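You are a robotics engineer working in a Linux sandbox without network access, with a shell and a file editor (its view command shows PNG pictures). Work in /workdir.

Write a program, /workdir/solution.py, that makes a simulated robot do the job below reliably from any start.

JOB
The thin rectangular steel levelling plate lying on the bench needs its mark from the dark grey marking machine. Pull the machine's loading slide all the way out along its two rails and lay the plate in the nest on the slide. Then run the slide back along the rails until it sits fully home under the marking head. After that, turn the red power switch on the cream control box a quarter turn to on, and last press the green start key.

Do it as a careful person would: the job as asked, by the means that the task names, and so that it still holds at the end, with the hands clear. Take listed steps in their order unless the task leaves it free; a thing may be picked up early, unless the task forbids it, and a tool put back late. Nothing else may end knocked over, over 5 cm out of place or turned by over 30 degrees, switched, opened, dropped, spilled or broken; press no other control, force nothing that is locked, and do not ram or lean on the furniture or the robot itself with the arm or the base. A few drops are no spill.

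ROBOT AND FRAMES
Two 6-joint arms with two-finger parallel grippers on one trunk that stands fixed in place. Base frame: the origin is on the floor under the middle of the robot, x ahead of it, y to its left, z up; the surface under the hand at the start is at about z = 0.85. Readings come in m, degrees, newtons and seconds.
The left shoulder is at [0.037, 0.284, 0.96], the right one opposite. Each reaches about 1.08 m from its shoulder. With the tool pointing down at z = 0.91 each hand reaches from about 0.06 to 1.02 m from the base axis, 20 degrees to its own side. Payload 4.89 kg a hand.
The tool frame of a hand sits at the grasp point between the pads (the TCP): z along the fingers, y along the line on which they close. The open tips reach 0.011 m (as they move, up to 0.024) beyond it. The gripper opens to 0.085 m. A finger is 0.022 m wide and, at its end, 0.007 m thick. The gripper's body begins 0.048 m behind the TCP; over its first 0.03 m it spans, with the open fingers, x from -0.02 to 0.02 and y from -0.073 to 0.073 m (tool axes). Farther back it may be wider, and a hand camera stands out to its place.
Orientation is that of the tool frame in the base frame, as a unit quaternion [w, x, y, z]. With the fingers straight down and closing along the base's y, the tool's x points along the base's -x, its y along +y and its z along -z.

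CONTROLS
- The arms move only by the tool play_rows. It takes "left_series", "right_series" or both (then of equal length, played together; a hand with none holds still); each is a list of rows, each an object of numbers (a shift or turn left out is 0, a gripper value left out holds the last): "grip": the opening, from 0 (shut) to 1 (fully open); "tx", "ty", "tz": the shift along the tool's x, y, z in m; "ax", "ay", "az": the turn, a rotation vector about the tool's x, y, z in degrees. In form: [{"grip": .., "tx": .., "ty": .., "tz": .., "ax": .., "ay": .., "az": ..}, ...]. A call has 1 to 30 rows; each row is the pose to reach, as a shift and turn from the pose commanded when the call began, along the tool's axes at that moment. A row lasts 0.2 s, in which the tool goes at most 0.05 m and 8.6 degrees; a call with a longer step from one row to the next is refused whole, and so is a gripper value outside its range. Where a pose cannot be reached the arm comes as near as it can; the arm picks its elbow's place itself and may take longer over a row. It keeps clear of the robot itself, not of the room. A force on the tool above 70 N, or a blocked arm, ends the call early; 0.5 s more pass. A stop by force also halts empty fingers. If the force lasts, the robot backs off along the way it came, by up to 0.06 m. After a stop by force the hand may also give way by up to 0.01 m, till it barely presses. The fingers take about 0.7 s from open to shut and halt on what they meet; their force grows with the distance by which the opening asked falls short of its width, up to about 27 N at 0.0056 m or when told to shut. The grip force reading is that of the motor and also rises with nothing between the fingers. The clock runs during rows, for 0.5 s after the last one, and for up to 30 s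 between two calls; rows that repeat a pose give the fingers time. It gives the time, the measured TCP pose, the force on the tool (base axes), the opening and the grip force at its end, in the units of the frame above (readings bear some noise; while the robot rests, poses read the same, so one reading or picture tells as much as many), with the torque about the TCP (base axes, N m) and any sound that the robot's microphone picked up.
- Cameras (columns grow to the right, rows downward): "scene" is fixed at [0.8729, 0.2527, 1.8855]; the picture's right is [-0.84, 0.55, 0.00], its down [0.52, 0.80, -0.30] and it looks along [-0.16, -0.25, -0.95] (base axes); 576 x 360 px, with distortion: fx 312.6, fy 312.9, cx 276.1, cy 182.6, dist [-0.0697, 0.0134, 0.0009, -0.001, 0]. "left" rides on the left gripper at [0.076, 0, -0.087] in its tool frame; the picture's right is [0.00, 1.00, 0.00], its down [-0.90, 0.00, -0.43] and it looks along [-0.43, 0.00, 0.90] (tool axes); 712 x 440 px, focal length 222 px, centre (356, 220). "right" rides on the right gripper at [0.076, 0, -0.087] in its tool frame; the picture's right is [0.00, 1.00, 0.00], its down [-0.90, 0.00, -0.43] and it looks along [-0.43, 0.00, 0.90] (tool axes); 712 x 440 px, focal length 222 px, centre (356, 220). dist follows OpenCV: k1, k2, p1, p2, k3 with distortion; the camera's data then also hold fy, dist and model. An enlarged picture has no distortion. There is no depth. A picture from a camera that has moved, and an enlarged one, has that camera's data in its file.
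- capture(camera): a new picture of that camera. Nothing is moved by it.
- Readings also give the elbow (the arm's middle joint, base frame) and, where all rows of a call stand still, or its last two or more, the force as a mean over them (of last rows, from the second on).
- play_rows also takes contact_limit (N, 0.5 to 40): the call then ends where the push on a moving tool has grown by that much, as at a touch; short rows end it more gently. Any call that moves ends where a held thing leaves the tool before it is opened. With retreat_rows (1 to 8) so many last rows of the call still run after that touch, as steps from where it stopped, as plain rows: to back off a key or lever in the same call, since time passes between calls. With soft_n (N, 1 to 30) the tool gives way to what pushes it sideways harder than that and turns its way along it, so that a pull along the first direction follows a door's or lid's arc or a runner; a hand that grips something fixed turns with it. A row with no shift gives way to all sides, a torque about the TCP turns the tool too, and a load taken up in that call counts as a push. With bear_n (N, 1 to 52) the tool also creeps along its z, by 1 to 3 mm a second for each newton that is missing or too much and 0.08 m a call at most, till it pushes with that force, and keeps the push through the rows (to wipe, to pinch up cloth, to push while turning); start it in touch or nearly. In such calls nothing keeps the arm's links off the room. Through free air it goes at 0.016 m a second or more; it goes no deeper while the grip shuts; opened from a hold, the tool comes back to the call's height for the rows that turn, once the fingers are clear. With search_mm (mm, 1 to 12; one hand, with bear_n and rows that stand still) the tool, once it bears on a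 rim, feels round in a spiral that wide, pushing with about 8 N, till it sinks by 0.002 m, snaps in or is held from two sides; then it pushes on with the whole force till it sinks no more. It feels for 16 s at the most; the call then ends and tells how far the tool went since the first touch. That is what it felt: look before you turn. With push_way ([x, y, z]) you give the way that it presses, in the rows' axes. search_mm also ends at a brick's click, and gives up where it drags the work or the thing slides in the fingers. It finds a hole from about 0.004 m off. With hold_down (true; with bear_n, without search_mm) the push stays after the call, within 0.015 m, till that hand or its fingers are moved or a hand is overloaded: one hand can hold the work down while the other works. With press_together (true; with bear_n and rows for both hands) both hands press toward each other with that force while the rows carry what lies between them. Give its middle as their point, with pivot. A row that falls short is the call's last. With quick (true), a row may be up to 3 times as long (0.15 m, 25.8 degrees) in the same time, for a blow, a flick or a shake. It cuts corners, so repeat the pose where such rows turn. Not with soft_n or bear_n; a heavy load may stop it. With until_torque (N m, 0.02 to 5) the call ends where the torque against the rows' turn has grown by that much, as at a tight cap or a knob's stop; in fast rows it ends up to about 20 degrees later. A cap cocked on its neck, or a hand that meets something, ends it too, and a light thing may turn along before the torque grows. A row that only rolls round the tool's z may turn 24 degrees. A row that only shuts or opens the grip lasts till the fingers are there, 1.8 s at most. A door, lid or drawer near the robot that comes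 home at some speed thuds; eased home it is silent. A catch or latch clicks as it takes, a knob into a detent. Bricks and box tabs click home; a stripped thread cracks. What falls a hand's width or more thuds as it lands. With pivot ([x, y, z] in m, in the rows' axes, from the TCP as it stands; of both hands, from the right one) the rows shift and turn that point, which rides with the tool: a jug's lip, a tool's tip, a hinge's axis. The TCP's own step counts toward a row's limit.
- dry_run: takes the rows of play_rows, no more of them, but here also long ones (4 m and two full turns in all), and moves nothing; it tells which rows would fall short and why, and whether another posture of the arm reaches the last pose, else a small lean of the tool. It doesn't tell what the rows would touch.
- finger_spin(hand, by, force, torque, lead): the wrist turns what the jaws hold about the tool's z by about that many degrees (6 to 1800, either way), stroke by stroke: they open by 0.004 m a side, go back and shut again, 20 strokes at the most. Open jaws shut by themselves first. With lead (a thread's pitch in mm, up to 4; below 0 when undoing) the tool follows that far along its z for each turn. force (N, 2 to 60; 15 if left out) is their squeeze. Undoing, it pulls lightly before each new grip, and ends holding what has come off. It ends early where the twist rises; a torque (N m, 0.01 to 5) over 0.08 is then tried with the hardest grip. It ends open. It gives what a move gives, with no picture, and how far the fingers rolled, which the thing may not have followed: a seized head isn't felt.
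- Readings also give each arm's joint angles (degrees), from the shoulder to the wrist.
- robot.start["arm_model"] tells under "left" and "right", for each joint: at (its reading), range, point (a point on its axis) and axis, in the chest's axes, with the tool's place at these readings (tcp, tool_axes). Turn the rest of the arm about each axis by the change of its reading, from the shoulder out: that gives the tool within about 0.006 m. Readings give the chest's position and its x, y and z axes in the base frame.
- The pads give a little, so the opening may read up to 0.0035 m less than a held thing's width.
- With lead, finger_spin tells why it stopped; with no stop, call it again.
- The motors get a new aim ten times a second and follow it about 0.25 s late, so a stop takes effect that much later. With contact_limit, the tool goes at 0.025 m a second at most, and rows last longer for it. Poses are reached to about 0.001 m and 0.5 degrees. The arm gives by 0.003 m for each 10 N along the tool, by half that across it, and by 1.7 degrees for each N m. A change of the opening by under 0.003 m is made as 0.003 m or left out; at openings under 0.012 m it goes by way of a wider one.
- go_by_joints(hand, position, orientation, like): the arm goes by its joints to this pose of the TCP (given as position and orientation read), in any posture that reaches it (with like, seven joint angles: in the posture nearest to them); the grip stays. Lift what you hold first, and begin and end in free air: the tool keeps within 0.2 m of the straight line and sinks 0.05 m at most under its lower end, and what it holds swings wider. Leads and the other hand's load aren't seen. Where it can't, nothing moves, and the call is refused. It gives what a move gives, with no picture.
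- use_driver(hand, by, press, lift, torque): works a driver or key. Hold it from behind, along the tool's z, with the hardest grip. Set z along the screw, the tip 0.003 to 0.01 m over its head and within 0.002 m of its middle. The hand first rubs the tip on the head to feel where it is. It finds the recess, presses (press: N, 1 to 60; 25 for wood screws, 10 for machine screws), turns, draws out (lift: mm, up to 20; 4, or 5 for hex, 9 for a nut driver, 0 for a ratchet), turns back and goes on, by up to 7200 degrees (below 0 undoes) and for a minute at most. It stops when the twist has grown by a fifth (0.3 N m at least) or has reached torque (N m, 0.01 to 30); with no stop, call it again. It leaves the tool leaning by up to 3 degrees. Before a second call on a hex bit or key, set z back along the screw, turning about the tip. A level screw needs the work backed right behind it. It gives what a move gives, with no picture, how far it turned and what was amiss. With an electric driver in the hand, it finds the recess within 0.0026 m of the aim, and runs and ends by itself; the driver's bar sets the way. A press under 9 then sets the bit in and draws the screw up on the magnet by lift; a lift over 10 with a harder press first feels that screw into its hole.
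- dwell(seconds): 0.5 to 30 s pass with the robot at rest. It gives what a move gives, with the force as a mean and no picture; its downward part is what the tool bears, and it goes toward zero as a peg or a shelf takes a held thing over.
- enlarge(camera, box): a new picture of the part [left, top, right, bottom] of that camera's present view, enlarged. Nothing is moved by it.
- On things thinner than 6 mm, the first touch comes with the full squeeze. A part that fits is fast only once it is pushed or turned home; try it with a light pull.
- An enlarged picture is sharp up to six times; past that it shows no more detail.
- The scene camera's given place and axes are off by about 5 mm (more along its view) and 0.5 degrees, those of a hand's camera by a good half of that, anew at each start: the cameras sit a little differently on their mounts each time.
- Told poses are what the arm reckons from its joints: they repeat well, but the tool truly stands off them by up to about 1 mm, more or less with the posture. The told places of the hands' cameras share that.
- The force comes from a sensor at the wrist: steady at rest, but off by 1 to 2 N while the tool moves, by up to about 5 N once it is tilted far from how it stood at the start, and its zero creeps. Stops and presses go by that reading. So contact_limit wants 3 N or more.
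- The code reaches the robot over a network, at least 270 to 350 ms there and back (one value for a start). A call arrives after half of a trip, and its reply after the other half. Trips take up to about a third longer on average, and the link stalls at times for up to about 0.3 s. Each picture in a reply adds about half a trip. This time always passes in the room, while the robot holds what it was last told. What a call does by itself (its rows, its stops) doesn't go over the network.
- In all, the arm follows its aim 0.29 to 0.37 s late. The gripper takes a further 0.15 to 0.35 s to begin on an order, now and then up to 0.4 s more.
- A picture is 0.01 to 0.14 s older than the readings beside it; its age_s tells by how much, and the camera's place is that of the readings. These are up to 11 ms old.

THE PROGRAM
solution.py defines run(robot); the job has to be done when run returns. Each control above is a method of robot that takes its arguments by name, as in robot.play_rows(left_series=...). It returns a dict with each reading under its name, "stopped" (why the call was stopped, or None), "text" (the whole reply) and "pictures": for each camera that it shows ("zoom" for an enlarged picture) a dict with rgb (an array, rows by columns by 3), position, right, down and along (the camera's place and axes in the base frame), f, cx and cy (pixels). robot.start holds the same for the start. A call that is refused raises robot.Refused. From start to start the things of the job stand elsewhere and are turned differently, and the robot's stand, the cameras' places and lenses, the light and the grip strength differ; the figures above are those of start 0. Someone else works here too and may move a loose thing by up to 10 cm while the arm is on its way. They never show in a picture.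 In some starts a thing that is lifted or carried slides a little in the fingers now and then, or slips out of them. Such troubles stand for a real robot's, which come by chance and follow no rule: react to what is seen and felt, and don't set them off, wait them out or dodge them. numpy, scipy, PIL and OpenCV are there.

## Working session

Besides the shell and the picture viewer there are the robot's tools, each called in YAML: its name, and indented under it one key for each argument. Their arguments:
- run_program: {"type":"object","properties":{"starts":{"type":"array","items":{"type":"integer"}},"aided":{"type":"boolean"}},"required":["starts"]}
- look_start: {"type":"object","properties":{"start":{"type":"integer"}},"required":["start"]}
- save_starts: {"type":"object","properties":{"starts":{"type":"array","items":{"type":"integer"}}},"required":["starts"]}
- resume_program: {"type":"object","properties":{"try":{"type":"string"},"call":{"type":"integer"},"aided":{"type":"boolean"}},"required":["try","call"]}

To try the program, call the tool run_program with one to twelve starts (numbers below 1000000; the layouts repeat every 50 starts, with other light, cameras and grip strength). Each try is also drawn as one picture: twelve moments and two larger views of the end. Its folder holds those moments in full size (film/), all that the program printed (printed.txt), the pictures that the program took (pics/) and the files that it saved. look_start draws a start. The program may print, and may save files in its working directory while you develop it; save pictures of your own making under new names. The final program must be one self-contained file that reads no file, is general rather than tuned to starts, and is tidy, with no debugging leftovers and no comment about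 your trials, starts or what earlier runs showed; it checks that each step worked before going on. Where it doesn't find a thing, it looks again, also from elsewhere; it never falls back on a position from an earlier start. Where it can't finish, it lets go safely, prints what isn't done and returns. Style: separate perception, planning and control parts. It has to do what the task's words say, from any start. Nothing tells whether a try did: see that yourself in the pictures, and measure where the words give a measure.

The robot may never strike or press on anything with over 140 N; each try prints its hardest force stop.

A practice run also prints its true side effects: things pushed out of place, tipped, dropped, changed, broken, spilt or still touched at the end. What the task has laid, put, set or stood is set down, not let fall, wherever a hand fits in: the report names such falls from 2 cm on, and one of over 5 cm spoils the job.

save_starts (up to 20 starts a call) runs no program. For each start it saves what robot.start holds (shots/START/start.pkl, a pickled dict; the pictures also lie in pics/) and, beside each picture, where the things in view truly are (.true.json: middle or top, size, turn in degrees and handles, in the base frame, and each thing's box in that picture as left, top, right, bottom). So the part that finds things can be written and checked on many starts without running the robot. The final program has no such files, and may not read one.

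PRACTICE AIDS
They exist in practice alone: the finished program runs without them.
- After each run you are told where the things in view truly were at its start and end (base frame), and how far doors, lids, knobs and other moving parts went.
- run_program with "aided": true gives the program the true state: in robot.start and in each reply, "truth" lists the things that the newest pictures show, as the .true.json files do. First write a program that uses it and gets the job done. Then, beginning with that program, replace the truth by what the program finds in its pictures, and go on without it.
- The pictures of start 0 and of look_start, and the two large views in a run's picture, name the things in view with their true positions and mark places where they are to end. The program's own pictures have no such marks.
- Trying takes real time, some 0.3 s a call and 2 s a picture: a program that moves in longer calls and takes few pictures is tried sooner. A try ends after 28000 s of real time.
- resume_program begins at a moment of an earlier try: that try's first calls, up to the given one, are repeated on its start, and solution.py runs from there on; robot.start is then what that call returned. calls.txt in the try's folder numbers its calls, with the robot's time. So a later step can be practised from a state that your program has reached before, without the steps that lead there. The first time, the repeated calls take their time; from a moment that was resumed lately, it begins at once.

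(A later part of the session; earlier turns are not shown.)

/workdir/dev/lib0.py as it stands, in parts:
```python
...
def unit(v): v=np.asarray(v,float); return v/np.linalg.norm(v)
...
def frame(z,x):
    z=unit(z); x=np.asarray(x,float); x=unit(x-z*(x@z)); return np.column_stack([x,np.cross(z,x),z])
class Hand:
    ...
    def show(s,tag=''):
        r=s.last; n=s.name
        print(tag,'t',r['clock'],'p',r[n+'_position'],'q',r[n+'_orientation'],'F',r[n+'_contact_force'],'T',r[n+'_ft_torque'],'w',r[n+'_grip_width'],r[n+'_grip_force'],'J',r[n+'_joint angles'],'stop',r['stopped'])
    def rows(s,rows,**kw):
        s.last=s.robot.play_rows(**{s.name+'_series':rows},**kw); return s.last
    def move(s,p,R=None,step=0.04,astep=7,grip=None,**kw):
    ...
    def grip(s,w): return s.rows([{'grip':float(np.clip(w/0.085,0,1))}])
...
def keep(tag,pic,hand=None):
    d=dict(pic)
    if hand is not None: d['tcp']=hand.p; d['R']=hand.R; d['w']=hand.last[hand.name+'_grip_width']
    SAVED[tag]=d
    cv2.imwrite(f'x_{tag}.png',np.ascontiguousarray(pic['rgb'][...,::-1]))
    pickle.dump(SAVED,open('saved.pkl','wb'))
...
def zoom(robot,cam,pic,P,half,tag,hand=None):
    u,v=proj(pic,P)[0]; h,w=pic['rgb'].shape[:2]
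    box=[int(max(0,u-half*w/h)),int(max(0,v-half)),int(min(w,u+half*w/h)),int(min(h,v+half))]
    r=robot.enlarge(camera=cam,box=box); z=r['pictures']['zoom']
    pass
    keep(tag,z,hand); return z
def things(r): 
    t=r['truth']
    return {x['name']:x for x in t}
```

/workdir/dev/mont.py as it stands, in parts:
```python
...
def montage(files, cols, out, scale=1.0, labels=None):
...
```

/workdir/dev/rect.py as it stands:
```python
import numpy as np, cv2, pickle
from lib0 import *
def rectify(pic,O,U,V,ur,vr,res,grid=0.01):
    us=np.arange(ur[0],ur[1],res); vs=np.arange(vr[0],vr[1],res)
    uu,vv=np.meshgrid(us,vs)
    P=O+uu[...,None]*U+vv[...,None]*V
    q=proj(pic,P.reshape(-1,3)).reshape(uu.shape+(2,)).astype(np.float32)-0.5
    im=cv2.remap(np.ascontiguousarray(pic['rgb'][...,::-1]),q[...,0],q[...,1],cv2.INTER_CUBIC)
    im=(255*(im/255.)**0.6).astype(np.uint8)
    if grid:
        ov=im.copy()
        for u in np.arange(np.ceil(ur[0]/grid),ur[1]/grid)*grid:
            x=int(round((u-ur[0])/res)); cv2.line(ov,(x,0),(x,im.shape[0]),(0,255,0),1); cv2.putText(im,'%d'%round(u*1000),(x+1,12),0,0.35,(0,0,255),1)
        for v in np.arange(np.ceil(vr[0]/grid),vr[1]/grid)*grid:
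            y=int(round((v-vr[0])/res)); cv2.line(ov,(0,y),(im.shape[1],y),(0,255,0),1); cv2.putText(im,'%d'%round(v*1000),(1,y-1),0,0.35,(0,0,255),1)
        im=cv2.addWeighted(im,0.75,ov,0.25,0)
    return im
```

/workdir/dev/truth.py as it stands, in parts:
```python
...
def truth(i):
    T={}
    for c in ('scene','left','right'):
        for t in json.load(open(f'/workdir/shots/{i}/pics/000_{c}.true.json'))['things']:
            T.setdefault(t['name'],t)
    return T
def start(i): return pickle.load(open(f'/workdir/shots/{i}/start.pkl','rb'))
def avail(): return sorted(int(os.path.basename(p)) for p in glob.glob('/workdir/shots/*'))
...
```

View /workdir/dev/z.png

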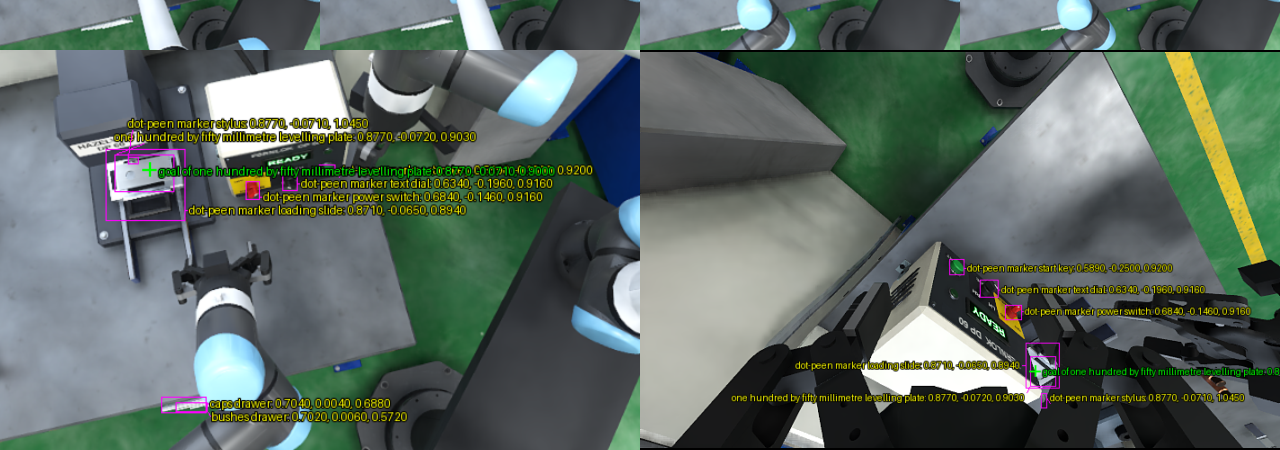

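```bash
cd /workdir; cat > dev/layout.py <<'E'
import sys; sys.path.insert(0,'/workdir/dev')
from rect import *; from mont import montage; from truth import *
import rect, lib0
def proj(pic,P):
    P=np.atleast_2d(P)-pic['position']
    z=P@pic['along']; x=P@pic['right']/z; y=P@pic['down']/z
    if 'dist' in pic:
        k1,k2,p1,p2,k3=pic['dist']; r2=x*x+y*y; k=1+k1*r2+k2*r2**2+k3*r2**3
        x,y=x*k+2*p1*x*y+p2*(r2+2*x*x), y*k+p1*(r2+2*y*y)+2*p2*x*y
    return np.c_[pic['cx']+pic['f']*x,pic['cy']+pic.get('fy',pic['f'])*y]
rect.proj=proj
def mframe(i):
    s=truth(i)['dot-peen marker loading slide']; a=unit(s['axis']); b=np.cross(Z,a); c=np.array(s['centre'])-a*0.0085; c[2]=0
    return c,a,b
BOX={'head':(-0.06,0.05,-0.055,0.055,1.06,1.19),'col':(-0.2,-0.06,-0.045,0.045,0.87,1.19),'base':(-0.2,0.1,-0.105,0.105,0.85,0.87),
'rail1':(-0.06,0.195,0.048,0.057,0.85,0.886),'rail2':(-0.06,0.195,-0.057,-0.048,0.85,0.886),'box':(-0.08,0.0705,0.15,0.37,0.856,1.02),
'other':(-0.2,0.13,-0.56,-0.36,0.85,0.875),'bench':(-0.25,0.43,-1.0,0.385,0.849,0.85)}
def wire(im,pic,c,a,b,s):
    for k,(x0,x1,y0,y1,z0,z1) in BOX.items():
        C=np.array([c+a*x+b*y+Z*z for x in (x0,x1) for y in (y0,y1) for z in (z0,z1)])
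        for i in range(8):
            for j in (1,2,4):
                if not i&j:
                    q=proj(pic,np.linspace(C[i],C[i|j],12))*s
                    cv2.polylines(im,[q.astype(np.int32)],False,(0,0,255),1,cv2.LINE_AA)
if __name__=='__main__':
    ims=[]
    for i in map(int,sys.argv[2:]):
        pic=start(i)['pictures']['scene']; c,a,b=mframe(i)
        if sys.argv[1]=='r': ims.append(rectify(pic,c+Z*0.85,b,a,(-0.95,0.55),(-0.35,0.5),0.00175,0.1))
        else:
            im=cv2.resize(np.ascontiguousarray(pic['rgb'][...,::-1]),None,fx=1.5,fy=1.5,interpolation=cv2.INTER_CUBIC); wire(im,pic,c,a,b,1.5); ims.append(im)
    montage(ims,2,'dev/m1.png')
E
python3 dev/layout.py r 8 9 11 12 14 4
python3 -c "
import sys; sys.path.insert(0,'dev')
from layout import *
for i in avail():
    c,a,b=mframe(i); E=set()
    for cam in ('scene','left','right'):
        for t in json.load(open(f'shots/{i}/pics/000_{cam}.true.json'))['things']:
            if 'electrode' in t['name']: E.add((round(float((t['centre']-c)@a),3),round(float((t['centre']-c)@b),3)))
    p=truth(i)['one hundred by fifty millimetre levelling plate']['centre']
    print(i,sorted(E),np.round([(p-c)@a,(p-c)@b],2),end=' | ')
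"
```

```text
0 [] [ 0.25 -0.32] | 1 [] [0.21 0.04] | 2 [] [0.37 0.1 ] | 3 [(0.29, -0.255)] [0.28 0.07] | 4 [] [ 0.23 -0.36] | 5 [(0.291, -0.221)] [0.26 0.2 ] | 6 [(0.375, -0.409)] [ 0.35 -0.32] | 7 [] [ 0.18 -0.09] | 8 [] [ 0.37 -0.29] | 9 [] [ 0.18 -0.48] | 10 [(0.29, -0.373)] [ 0.32 -0.3 ] | 11 [] [ 0.31 -0.44] | 12 [] [ 0.26 -0.31] | 13 [] [ 0.33 -0.13] | 14 [] [ 0.23 -0.29] | 15 [] [ 0.38 -0.35] | 16 [] [ 0.31 -0.15] | 17 [(0.29, -0.335)] [0.33 0.1 ] | 18 [] [0.29 0.1 ] | 19 [(0.29, -0.214)] [0.26 0.12] | 20 [(0.202, -0.41)] [ 0.25 -0.15] | 21 [] [ 0.21 -0.19] | 22 [] [ 0.33 -0.07] | 23 [] [ 0.25 -0.12] | 24 [(0.376, -0.41)] [ 0.32 -0.15] | 25 [] [ 0.3  -0.17] | 26 [] [ 0.37 -0.26] | 27 [] [ 0.29 -0.16] | 28 [] [0.25 0.06] | 29 [(0.29, -0.225)] [ 0.2  -0.15] | 
```

View /workdir/dev/m1.png

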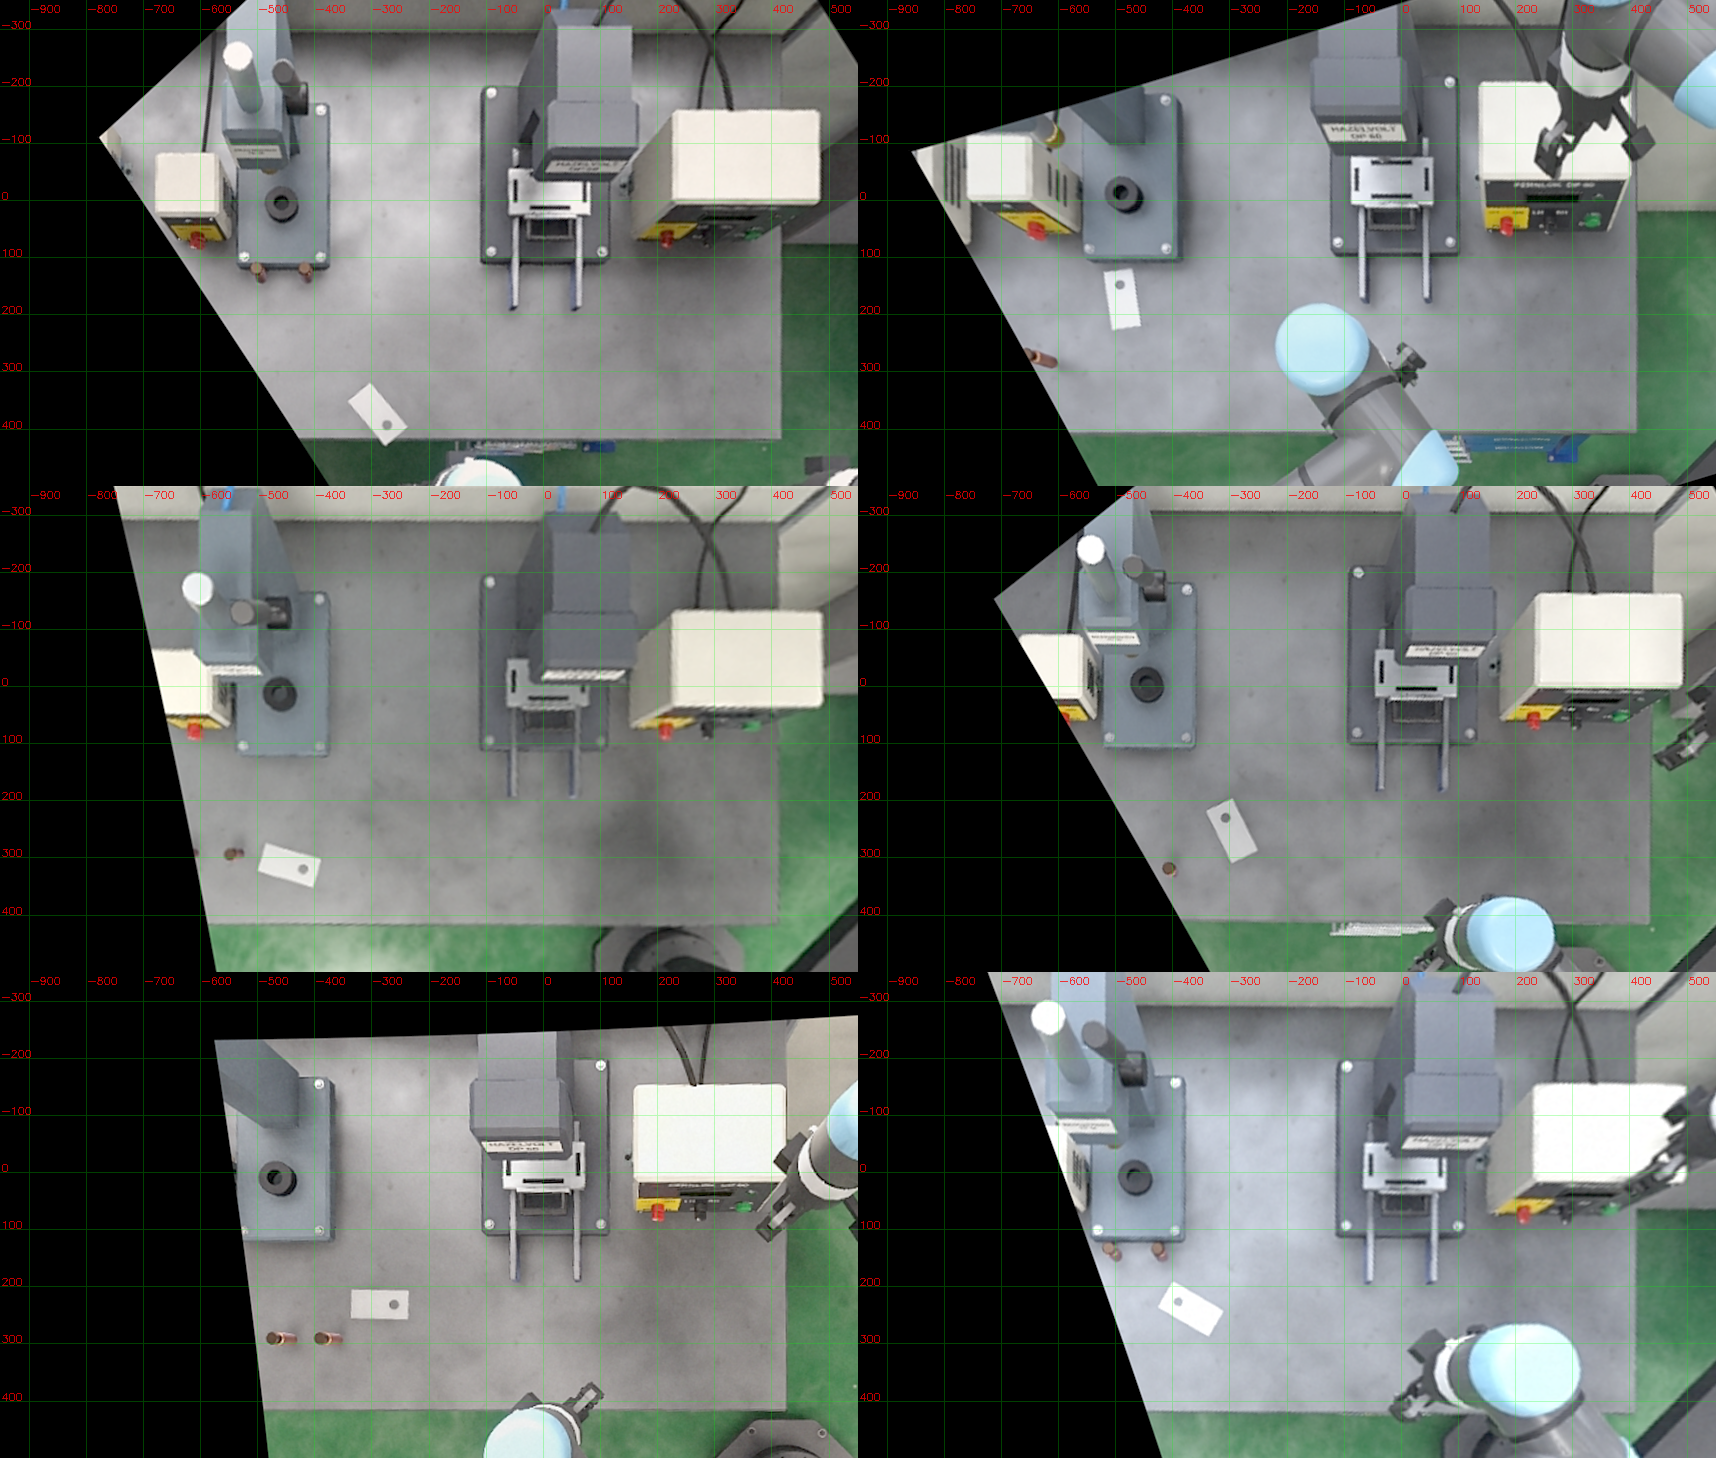

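```bash
cd /workdir; python3 - <<'E'
import re
s=open('dev/layout.py').read()
i=s.index('BOX='); j=s.index('def wire')
s=s[:i]+"""BOX={'head':(-0.2,0.05,-0.06,0.06,1.03,1.17),'col':(-0.2,-0.06,-0.045,0.045,0.87,1.03),'base':(-0.2,0.115,-0.11,0.11,0.85,0.872),
'rail1':(-0.06,0.195,0.048,0.057,0.85,0.886),'rail2':(-0.06,0.195,-0.057,-0.048,0.85,0.886),'box':(-0.08,0.0705,0.145,0.375,0.856,1.02),
'other':(-0.16,0.125,-0.54,-0.375,0.85,0.875),'ohead':(-0.16,0.065,-0.51,-0.39,0.98,1.3),'obox':(-0.02,0.08,-0.65,-0.55,0.85,1.0),'bench':(-0.29,0.417,-1.0,0.42,0.849,0.85)}
"""+s[j:]
open('dev/layout.py','w').write(s)
E
python3 dev/layout.py w 8 9 14 4 20 3
cat > solution.py <<'E'
import sys,os; sys.path.insert(0,'/workdir/dev')
from lib0 import *
def tip(w): return 0.011+np.sqrt(0.0575**2-(0.037-(0.085-w)/2)**2)-0.044
def run(robot):
    T=things(robot.start)
    s=T['dot-peen marker loading slide']; a=unit(s['axis']); b=np.cross(Z,a); c=np.array(s['centre'])-a*0.0085; c[2]=0
    W=lambda x,y,z: c+a*x+b*y+Z*z
    L=Hand(robot,'left')
    def ori(tilt,xdir,lean=a): return frame(-Z*np.cos(np.radians(tilt))-lean*np.sin(np.radians(tilt)),xdir)
    def look(tag,target,half):
        r=robot.capture(camera='left'); pic=r['pictures']['left']; keep(tag,pic,L)
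        pl=things(r).get('one hundred by fifty millimetre levelling plate'); print('   ',pl)
        if half: zoom(robot,'left',pic,target,half,tag+'z',L)
        return pl
    pl=T['one hundred by fifty millimetre levelling plate']; P=np.array(pl['centre']); P[2]=0.853
    back=unit(np.array([0.06,0.42,0.853])-P)
    R=ori(45,back,back)
    off=R@np.array([-0.011,0,tip(0)]); off=R@np.array([0.011,0,tip(0)])
    L.move(P-off+Z*0.1+back*0.05,R); L.show('a'); look('d0',P,70)
    L.move(P-off+Z*0.015,R,grip=0); L.show('b'); look('d1',P,0)
    L.move(P-off-Z*0.01,R,step=0.002,contact_limit=4); L.show('touch'); print(L.p+off)
    L.move(L.p-Z*0.002,R); L.show('press')
    p0=L.p
    for d in (0.02,0.06):
        L.rows([dict(zip(('tx','ty','tz'),map(float,R.T@back*d*k/6))) for k in range(1,7)]); L.show('drag'); look('d2',P,0)
    L.rows([dict(zip(('tx','ty','tz'),map(float,R.T@back*0.08*k/10))) for k in range(1,11)],bear_n=5,push_way=[float(v) for v in R.T@-Z]); L.show('bear'); print(L.last['text'][-300:]); look('d3',P,0)
    L.move(L.p+Z*0.08,R); look('d4',P,0)
    for w in (0.085,0.062,0.03):
        L.grip(w); L.show('w'); r=robot.capture(camera='left'); keep('f%d'%(w*1000),r['pictures']['left'],L)
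        z=robot.enlarge(camera='left',box=[206,200,506,385])['pictures']['zoom']; keep('f%dz'%(w*1000),z,L)
E
```

```text
(no output)
```

View /workdir/dev/m1.png

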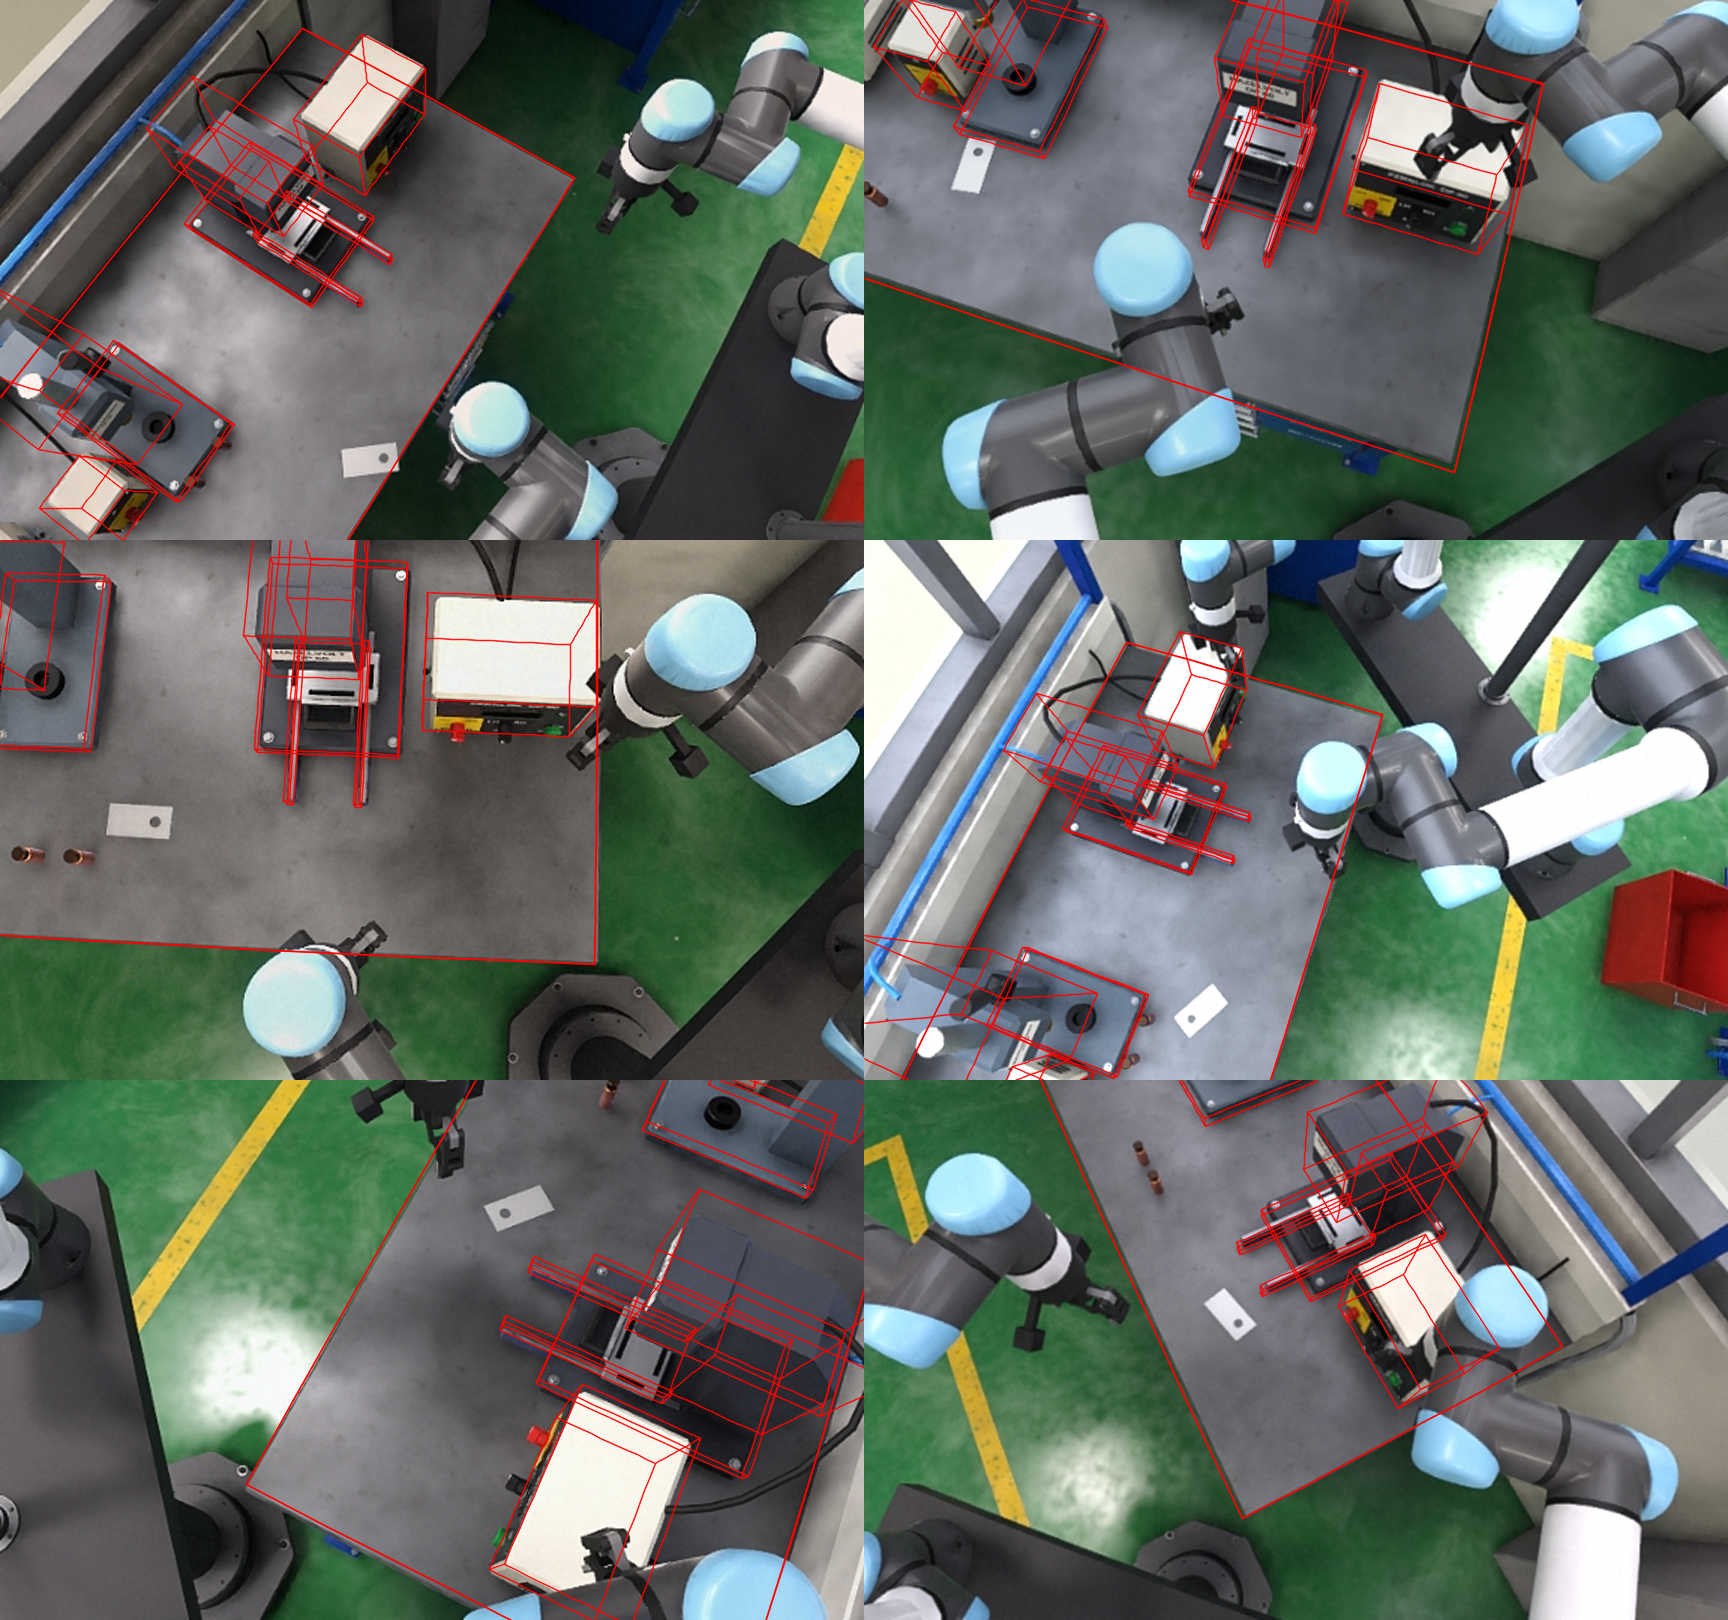

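run_program:
  starts: [9]
  aided: true

```text
start 9: the program ran to its end; ended at 33 s after 24 calls; force stops 0; side effects: none; picture: runs/007_start9/film.png
truly, at the start (base frame, m): dot-peen marker loading slide middle [0.871, -0.065, 0.894], slid to 0.0 (shut 0.0, open 0.17); one hundred by fifty millimetre levelling plate middle [1.086, 0.395, 0.851], turned -37.0 degrees; dot-peen marker marking nest top [0.877, -0.071, 0.9], turned -135.0 degrees; dot-peen marker power switch middle [0.684, -0.146, 0.916], turned to 0.0 degrees (shut 0.0, open 90.0); dot-peen marker start key middle [0.589, -0.25, 0.92], slid to -0.0 (shut 0.0, open 0.005); dot-peen marker text dial middle [0.634, -0.196, 0.916], turned to -0.0 degrees (shut 0.0, open 90.0); dot-peen marker stylus middle [0.877, -0.071, 1.046], slid to 0.0 (shut 0.0, open 0.047)
truly, at the end (base frame, m): dot-peen marker loading slide middle [0.871, -0.065, 0.894], slid to 0.0 (shut 0.0, open 0.17); one hundred by fifty millimetre levelling plate middle [0.928, 0.399, 0.851], turned -37.0 degrees; dot-peen marker marking nest top [0.877, -0.071, 0.9], turned -135.0 degrees; dot-peen marker power switch middle [0.684, -0.146, 0.916], turned to 0.0 degrees (shut 0.0, open 90.0); dot-peen marker start key middle [0.589, -0.25, 0.92], slid to -0.0 (shut 0.0, open 0.005); dot-peen marker text dial middle [0.634, -0.196, 0.916], turned to -0.0 degrees (shut 0.0, open 90.0); mushroomed electrode middle [1.097, 0.559, 0.88], turned -135.0 degrees; dot-peen marker stylus middle [0.877, -0.071, 1.046], slid to 0.0 (shut 0.0, open 0.047); tip dresser power switch middle [1.235, 0.405, 0.9], turned to 0.0 degrees (shut 0.0, open 90.0); mushroomed electrode middle [1.153, 0.616, 0.88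], turned -135.0 degrees; tip dresser dressing head middle [1.181, 0.262, 1.19], slid to -0.0 (shut 0.0, open 0.112)
truly, parts that move: dot-peen marker loading slide slides from 0 (shut) to 170 (open) mm: 0 at the start, 0 to 0 on the way, 0 at the end; dot-peen marker power switch turns from 0 (shut) to 90 (open) degrees: 0 at the start, 0 to 0 on the way, 0 at the end; dot-peen marker start key slides from 0 (shut) to 5 (open) mm: -0 at the start, -0 to -0 on the way, -0 at the end; dot-peen marker text dial turns from 0 (shut) to 90 (open) degrees: -0 at the start, -0 to -0 on the way, -0 at the end; dot-peen marker stylus slides from 0 (shut) to 47 (open) mm: 0 at the start, 0 to 0 on the way, 0 at the end; tip dresser power switch turns from 0 (shut) to 90 (open) degrees: 0 at the start, 0 to 0 on the way, 0 at the end; tip dresser dressing head slides from 0 (shut) to 112 (open) mm: -0 at the start, -0 to -0 on the way, -0 at the end; demagnetiser power switch turns from 0 (shut) to 90 (open) degrees: -0 at the start, -0 to -0 on the way, -0 at the end
.0, 41.3, 155.0, 83.5, -6.3] stop stopped in row 12 (left hand): the force on the tool changed by as much as was asked; the commanded pose now lies on the row's line, as far along as the tool got
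[1.08675674 0.39497201 0.85168414]
press t 12.0 p [1.0772, 0.395, 0.8765] q [0.387, 0.012, 0.922, -0.002] F [0.1, 1.3, 1.1] T [-0.17, -0.21, -0.07] w 0.0 30.8 J [-7.6, 69.0, 0.0, 41.6, 155.8, 83.9, -6.5] stop None
drag t 14.2 p [1.0573, 0.3957, 0.8766] q [0.387, 0.012, 0.922, -0.002] F [1.4, 1.4, 1.0] T [-0.14, -0.13, -0.06] w 0.0 31.4 J [-7.9, 65.4, 0.0, 49.0, 159.7, 83.7, -6.7] stop None
    {'name': 'one hundred by fifty millimetre levelling plate', 'centre': [1.067, 0.395, 0.851], 'size': [0.1, 0.05, 0.003], 'yaw': -37.0, 'tilt': 0, 'foot_top_z': [0.85, 0.853]}
drag t 16.9 p [0.9971, 0.3962, 0.8767] q [0.387, 0.013, 0.922, -0.002] F [-0.3, 1.6, 1.3] T [-0.17, -0.28, -0.09] w 0.0 30.5 J [-8.5, 56.9, 0.0, 66.7, 168.8, 83.2, -7.2] stop None
    {'name': 'one hundred by fifty millimetre levelling plate', 'centre': [1.008, 0.396, 0.851], 'size': [0.1, 0.05, 0.003], 'yaw': -37.0, 'tilt': 0, 'foot_top_z': [0.85, 0.853]}
bear t 20.5 p [0.9174, 0.399, 0.8765] q [0.39, 0.012, 0.921, -0.001] F [0.8, 1.3, 5.8] T [-0.14, -0.28, -0.06] w 0.0 30.7 J [-9.8, 48.1, 0.0, 85.4, 178.9, 82.3, -8.1] stop None
_grip_force: 0.1
right_joint angles: [6.4, 12.8, 0.0, 79.4, 92.2, 90.0, 6.4]
right_elbow: [0.1529, -0.4032, 1.3741]
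left joints allow a turn about the tool's z of: [160.0, -180.0]
chest position: [-0.0003, -0.0002, 0.9599]
chest axes: [[1.0, 0.0, 0.0002], [0.0, 1.0, 0.0001], [-0.0002, -0.0001, 1.0]]
    {'name': 'one hundred by fifty millimetre levelling plate', 'centre': [0.928, 0.399, 0.851], 'size': [0.1, 0.05, 0.003], 'yaw': -37.0, 'tilt': 0, 'foot_top_z': [0.85, 0.853]}
    {'name': 'one hundred by fifty millimetre levelling plate', 'centre': [0.928, 0.399, 0.851], 'size': [0.1, 0.05, 0.003], 'yaw': -37.0, 'tilt': 0, 'foot_top_z': [0.85, 0.853]}
w t 25.4 p [0.9181, 0.3993, 0.9529] q [0.378, 0.011, 0.926, -0.006] F [0.4, 1.7, -2.1] T [-0.19, -0.22, -0.12] w 0.0853 0.0 J [-9.9, 41.4, 0.0, 83.2, 168.3, 82.0, -8.0] stop None
w t 28.2 p [0.9181, 0.3993, 0.9528] q [0.378, 0.011, 0.926, -0.006] F [0.2, 2.3, -2.1] T [-0.25, -0.25, -0.19] w 0.0624 0.1 J [-9.9, 41.4, 0.0, 83.2, 168.3, 82.0, -8.0] stop None
w t 31.3 p [0.9181, 0.3993, 0.9529] q [0.378, 0.011, 0.926, -0.006] F [0.3, 2.0, -2.0] T [-0.22, -0.22, -0.16] w 0.0304 0.0 J [-9.9, 41.4, 0.0, 83.2, 168.3, 82.0, -8.0] stop None
```

```bash
cd /workdir; cat > dev/t2.py <<'E'
import sys; sys.path.insert(0,'/workdir/dev')
from rect import *; from mont import montage
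def tip(w): return 0.011+np.sqrt(0.0575**2-(0.037-(0.085-w)/2)**2)-0.044
def corrected(pic,cal):
    C=np.column_stack([pic['right'],pic['down'],pic['along']]); u,_,vt=np.linalg.svd(C); C=u@vt
    C2=C@Rot.from_rotvec(cal[3:]).as_matrix(); d=dict(pic)
    d['position']=pic['position']+C@cal[:3]; d['right'],d['down'],d['along']=C2.T
    return d
cal=np.load('dev/cal17.npy')[15:]
ims=[]
for run,k,c in (('005_start17','n0z',cal),('006_start17','k1z',cal),('007_start9','f85z',cal*0),('007_start9','f62z',cal*0)):
    S=pickle.load(open(f'runs/{run}/saved.pkl','rb')); pic=corrected(S[k],c); w=pic['w']; t=tip(w)
    C=np.column_stack([S[k]['right'],S[k]['down'],S[k]['along']]); print(k,w,pic['R'].T@(S[k]['position']-pic['tcp']),np.round(pic['R'].T@C,4).tolist())
    im=(255*(pic['rgb'][...,::-1]/255.)**0.5).astype(np.uint8); s=1.2; im=cv2.resize(im,None,fx=s,fy=s,interpolation=cv2.INTER_CUBIC)
    for sg in (1,-1):
        Cn=np.array([[x,sg*y,z] for x in (-0.011,0.011) for y in (w/2,w/2+0.007) for z in (t-0.0375,t)])@pic['R'].T+pic['tcp']
        q=proj(pic,Cn)*s-0.5
        for i in range(8):
            for j in (1,2,4):
                if not i&j: cv2.line(im,tuple((q[i]*16).astype(int)),tuple((q[i|j]*16).astype(int)),(0,0,255),1,cv2.LINE_AA,4)
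    ims.append(im)
montage(ims,2,'dev/m1.png')
E
python3 dev/t2.py
```

```text
n0z 0.0851 [ 0.07644967  0.0005793  -0.08717461] [[0.0001, -0.9026, -0.4305], [1.0, -0.0004, 0.0012], [-0.0013, -0.4305, 0.9026]]
k1z 0.0239 [ 0.0757045   0.00028321 -0.08669941] [[0.0009, -0.9025, -0.4308], [1.0001, 0.0012, -0.0002], [0.0007, -0.4308, 0.9024]]
f85z 0.0853 [ 0.07664681 -0.00040518 -0.08713095] [[0.0004, -0.9037, -0.4281], [1.0, -0.0002, 0.0015], [-0.0015, -0.4281, 0.9038]]
f62z 0.0624 [ 0.07657682 -0.00040546 -0.08720238] [[0.0005, -0.9037, -0.4281], [1.0, -0.0002, 0.0015], [-0.0015, -0.4281, 0.9038]]
```

View /workdir/dev/m1.png

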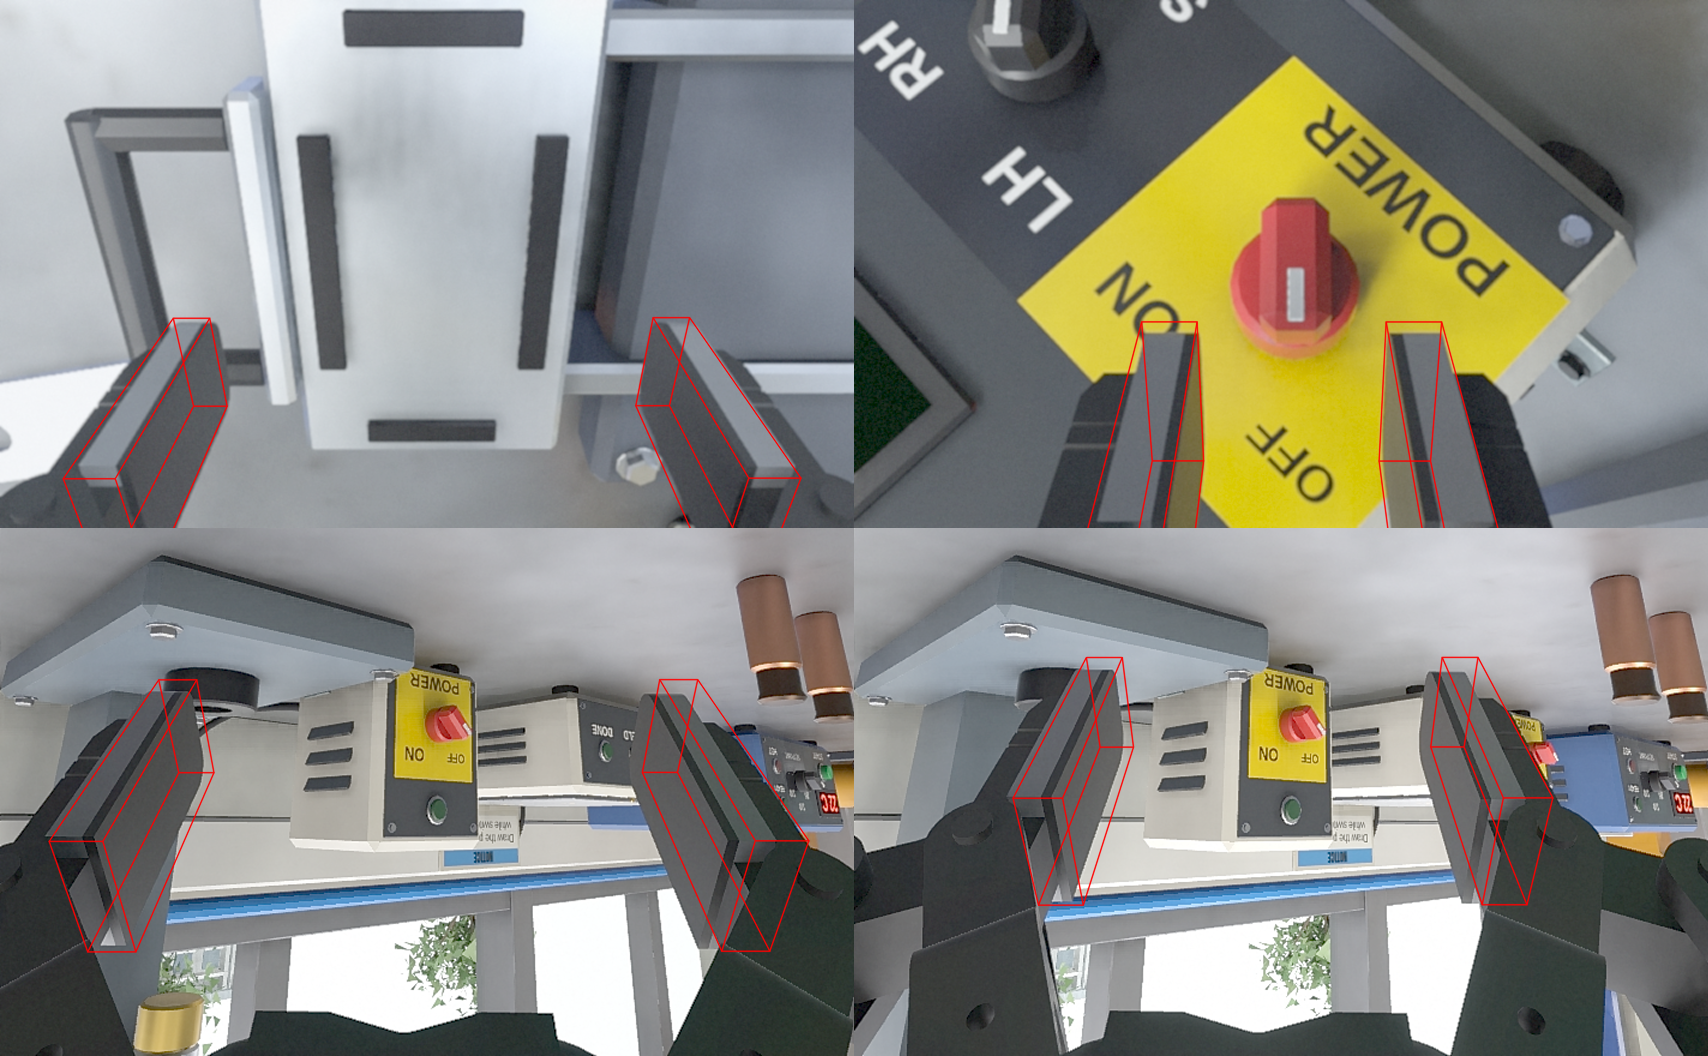

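```bash
cd /workdir; cat > dev/t3.py <<'E'
import sys; sys.path.insert(0,'/workdir/dev')
from layout import *
ims=[]
for i,cam in ((9,'scene'),(15,'scene'),(0,'right'),(8,'right')):
    pic=start(i)['pictures'][cam]; c,a,b=mframe(i)
    ims.append(rectify(pic,c,b,a,(0.0,1.9),(-0.6,0.75),0.0033,0.2))
for i in (1,7):
    pic=start(i)['pictures']['left']; c,a,b=mframe(i)
    ims.append(rectify(pic,c+Z*0.85,b,a,(-0.15,0.15),(0.08,0.29),0.00052,0.02))
montage(ims,3,'dev/m1.png')
E
python3 dev/t3.py
```

```text
(no output)
```

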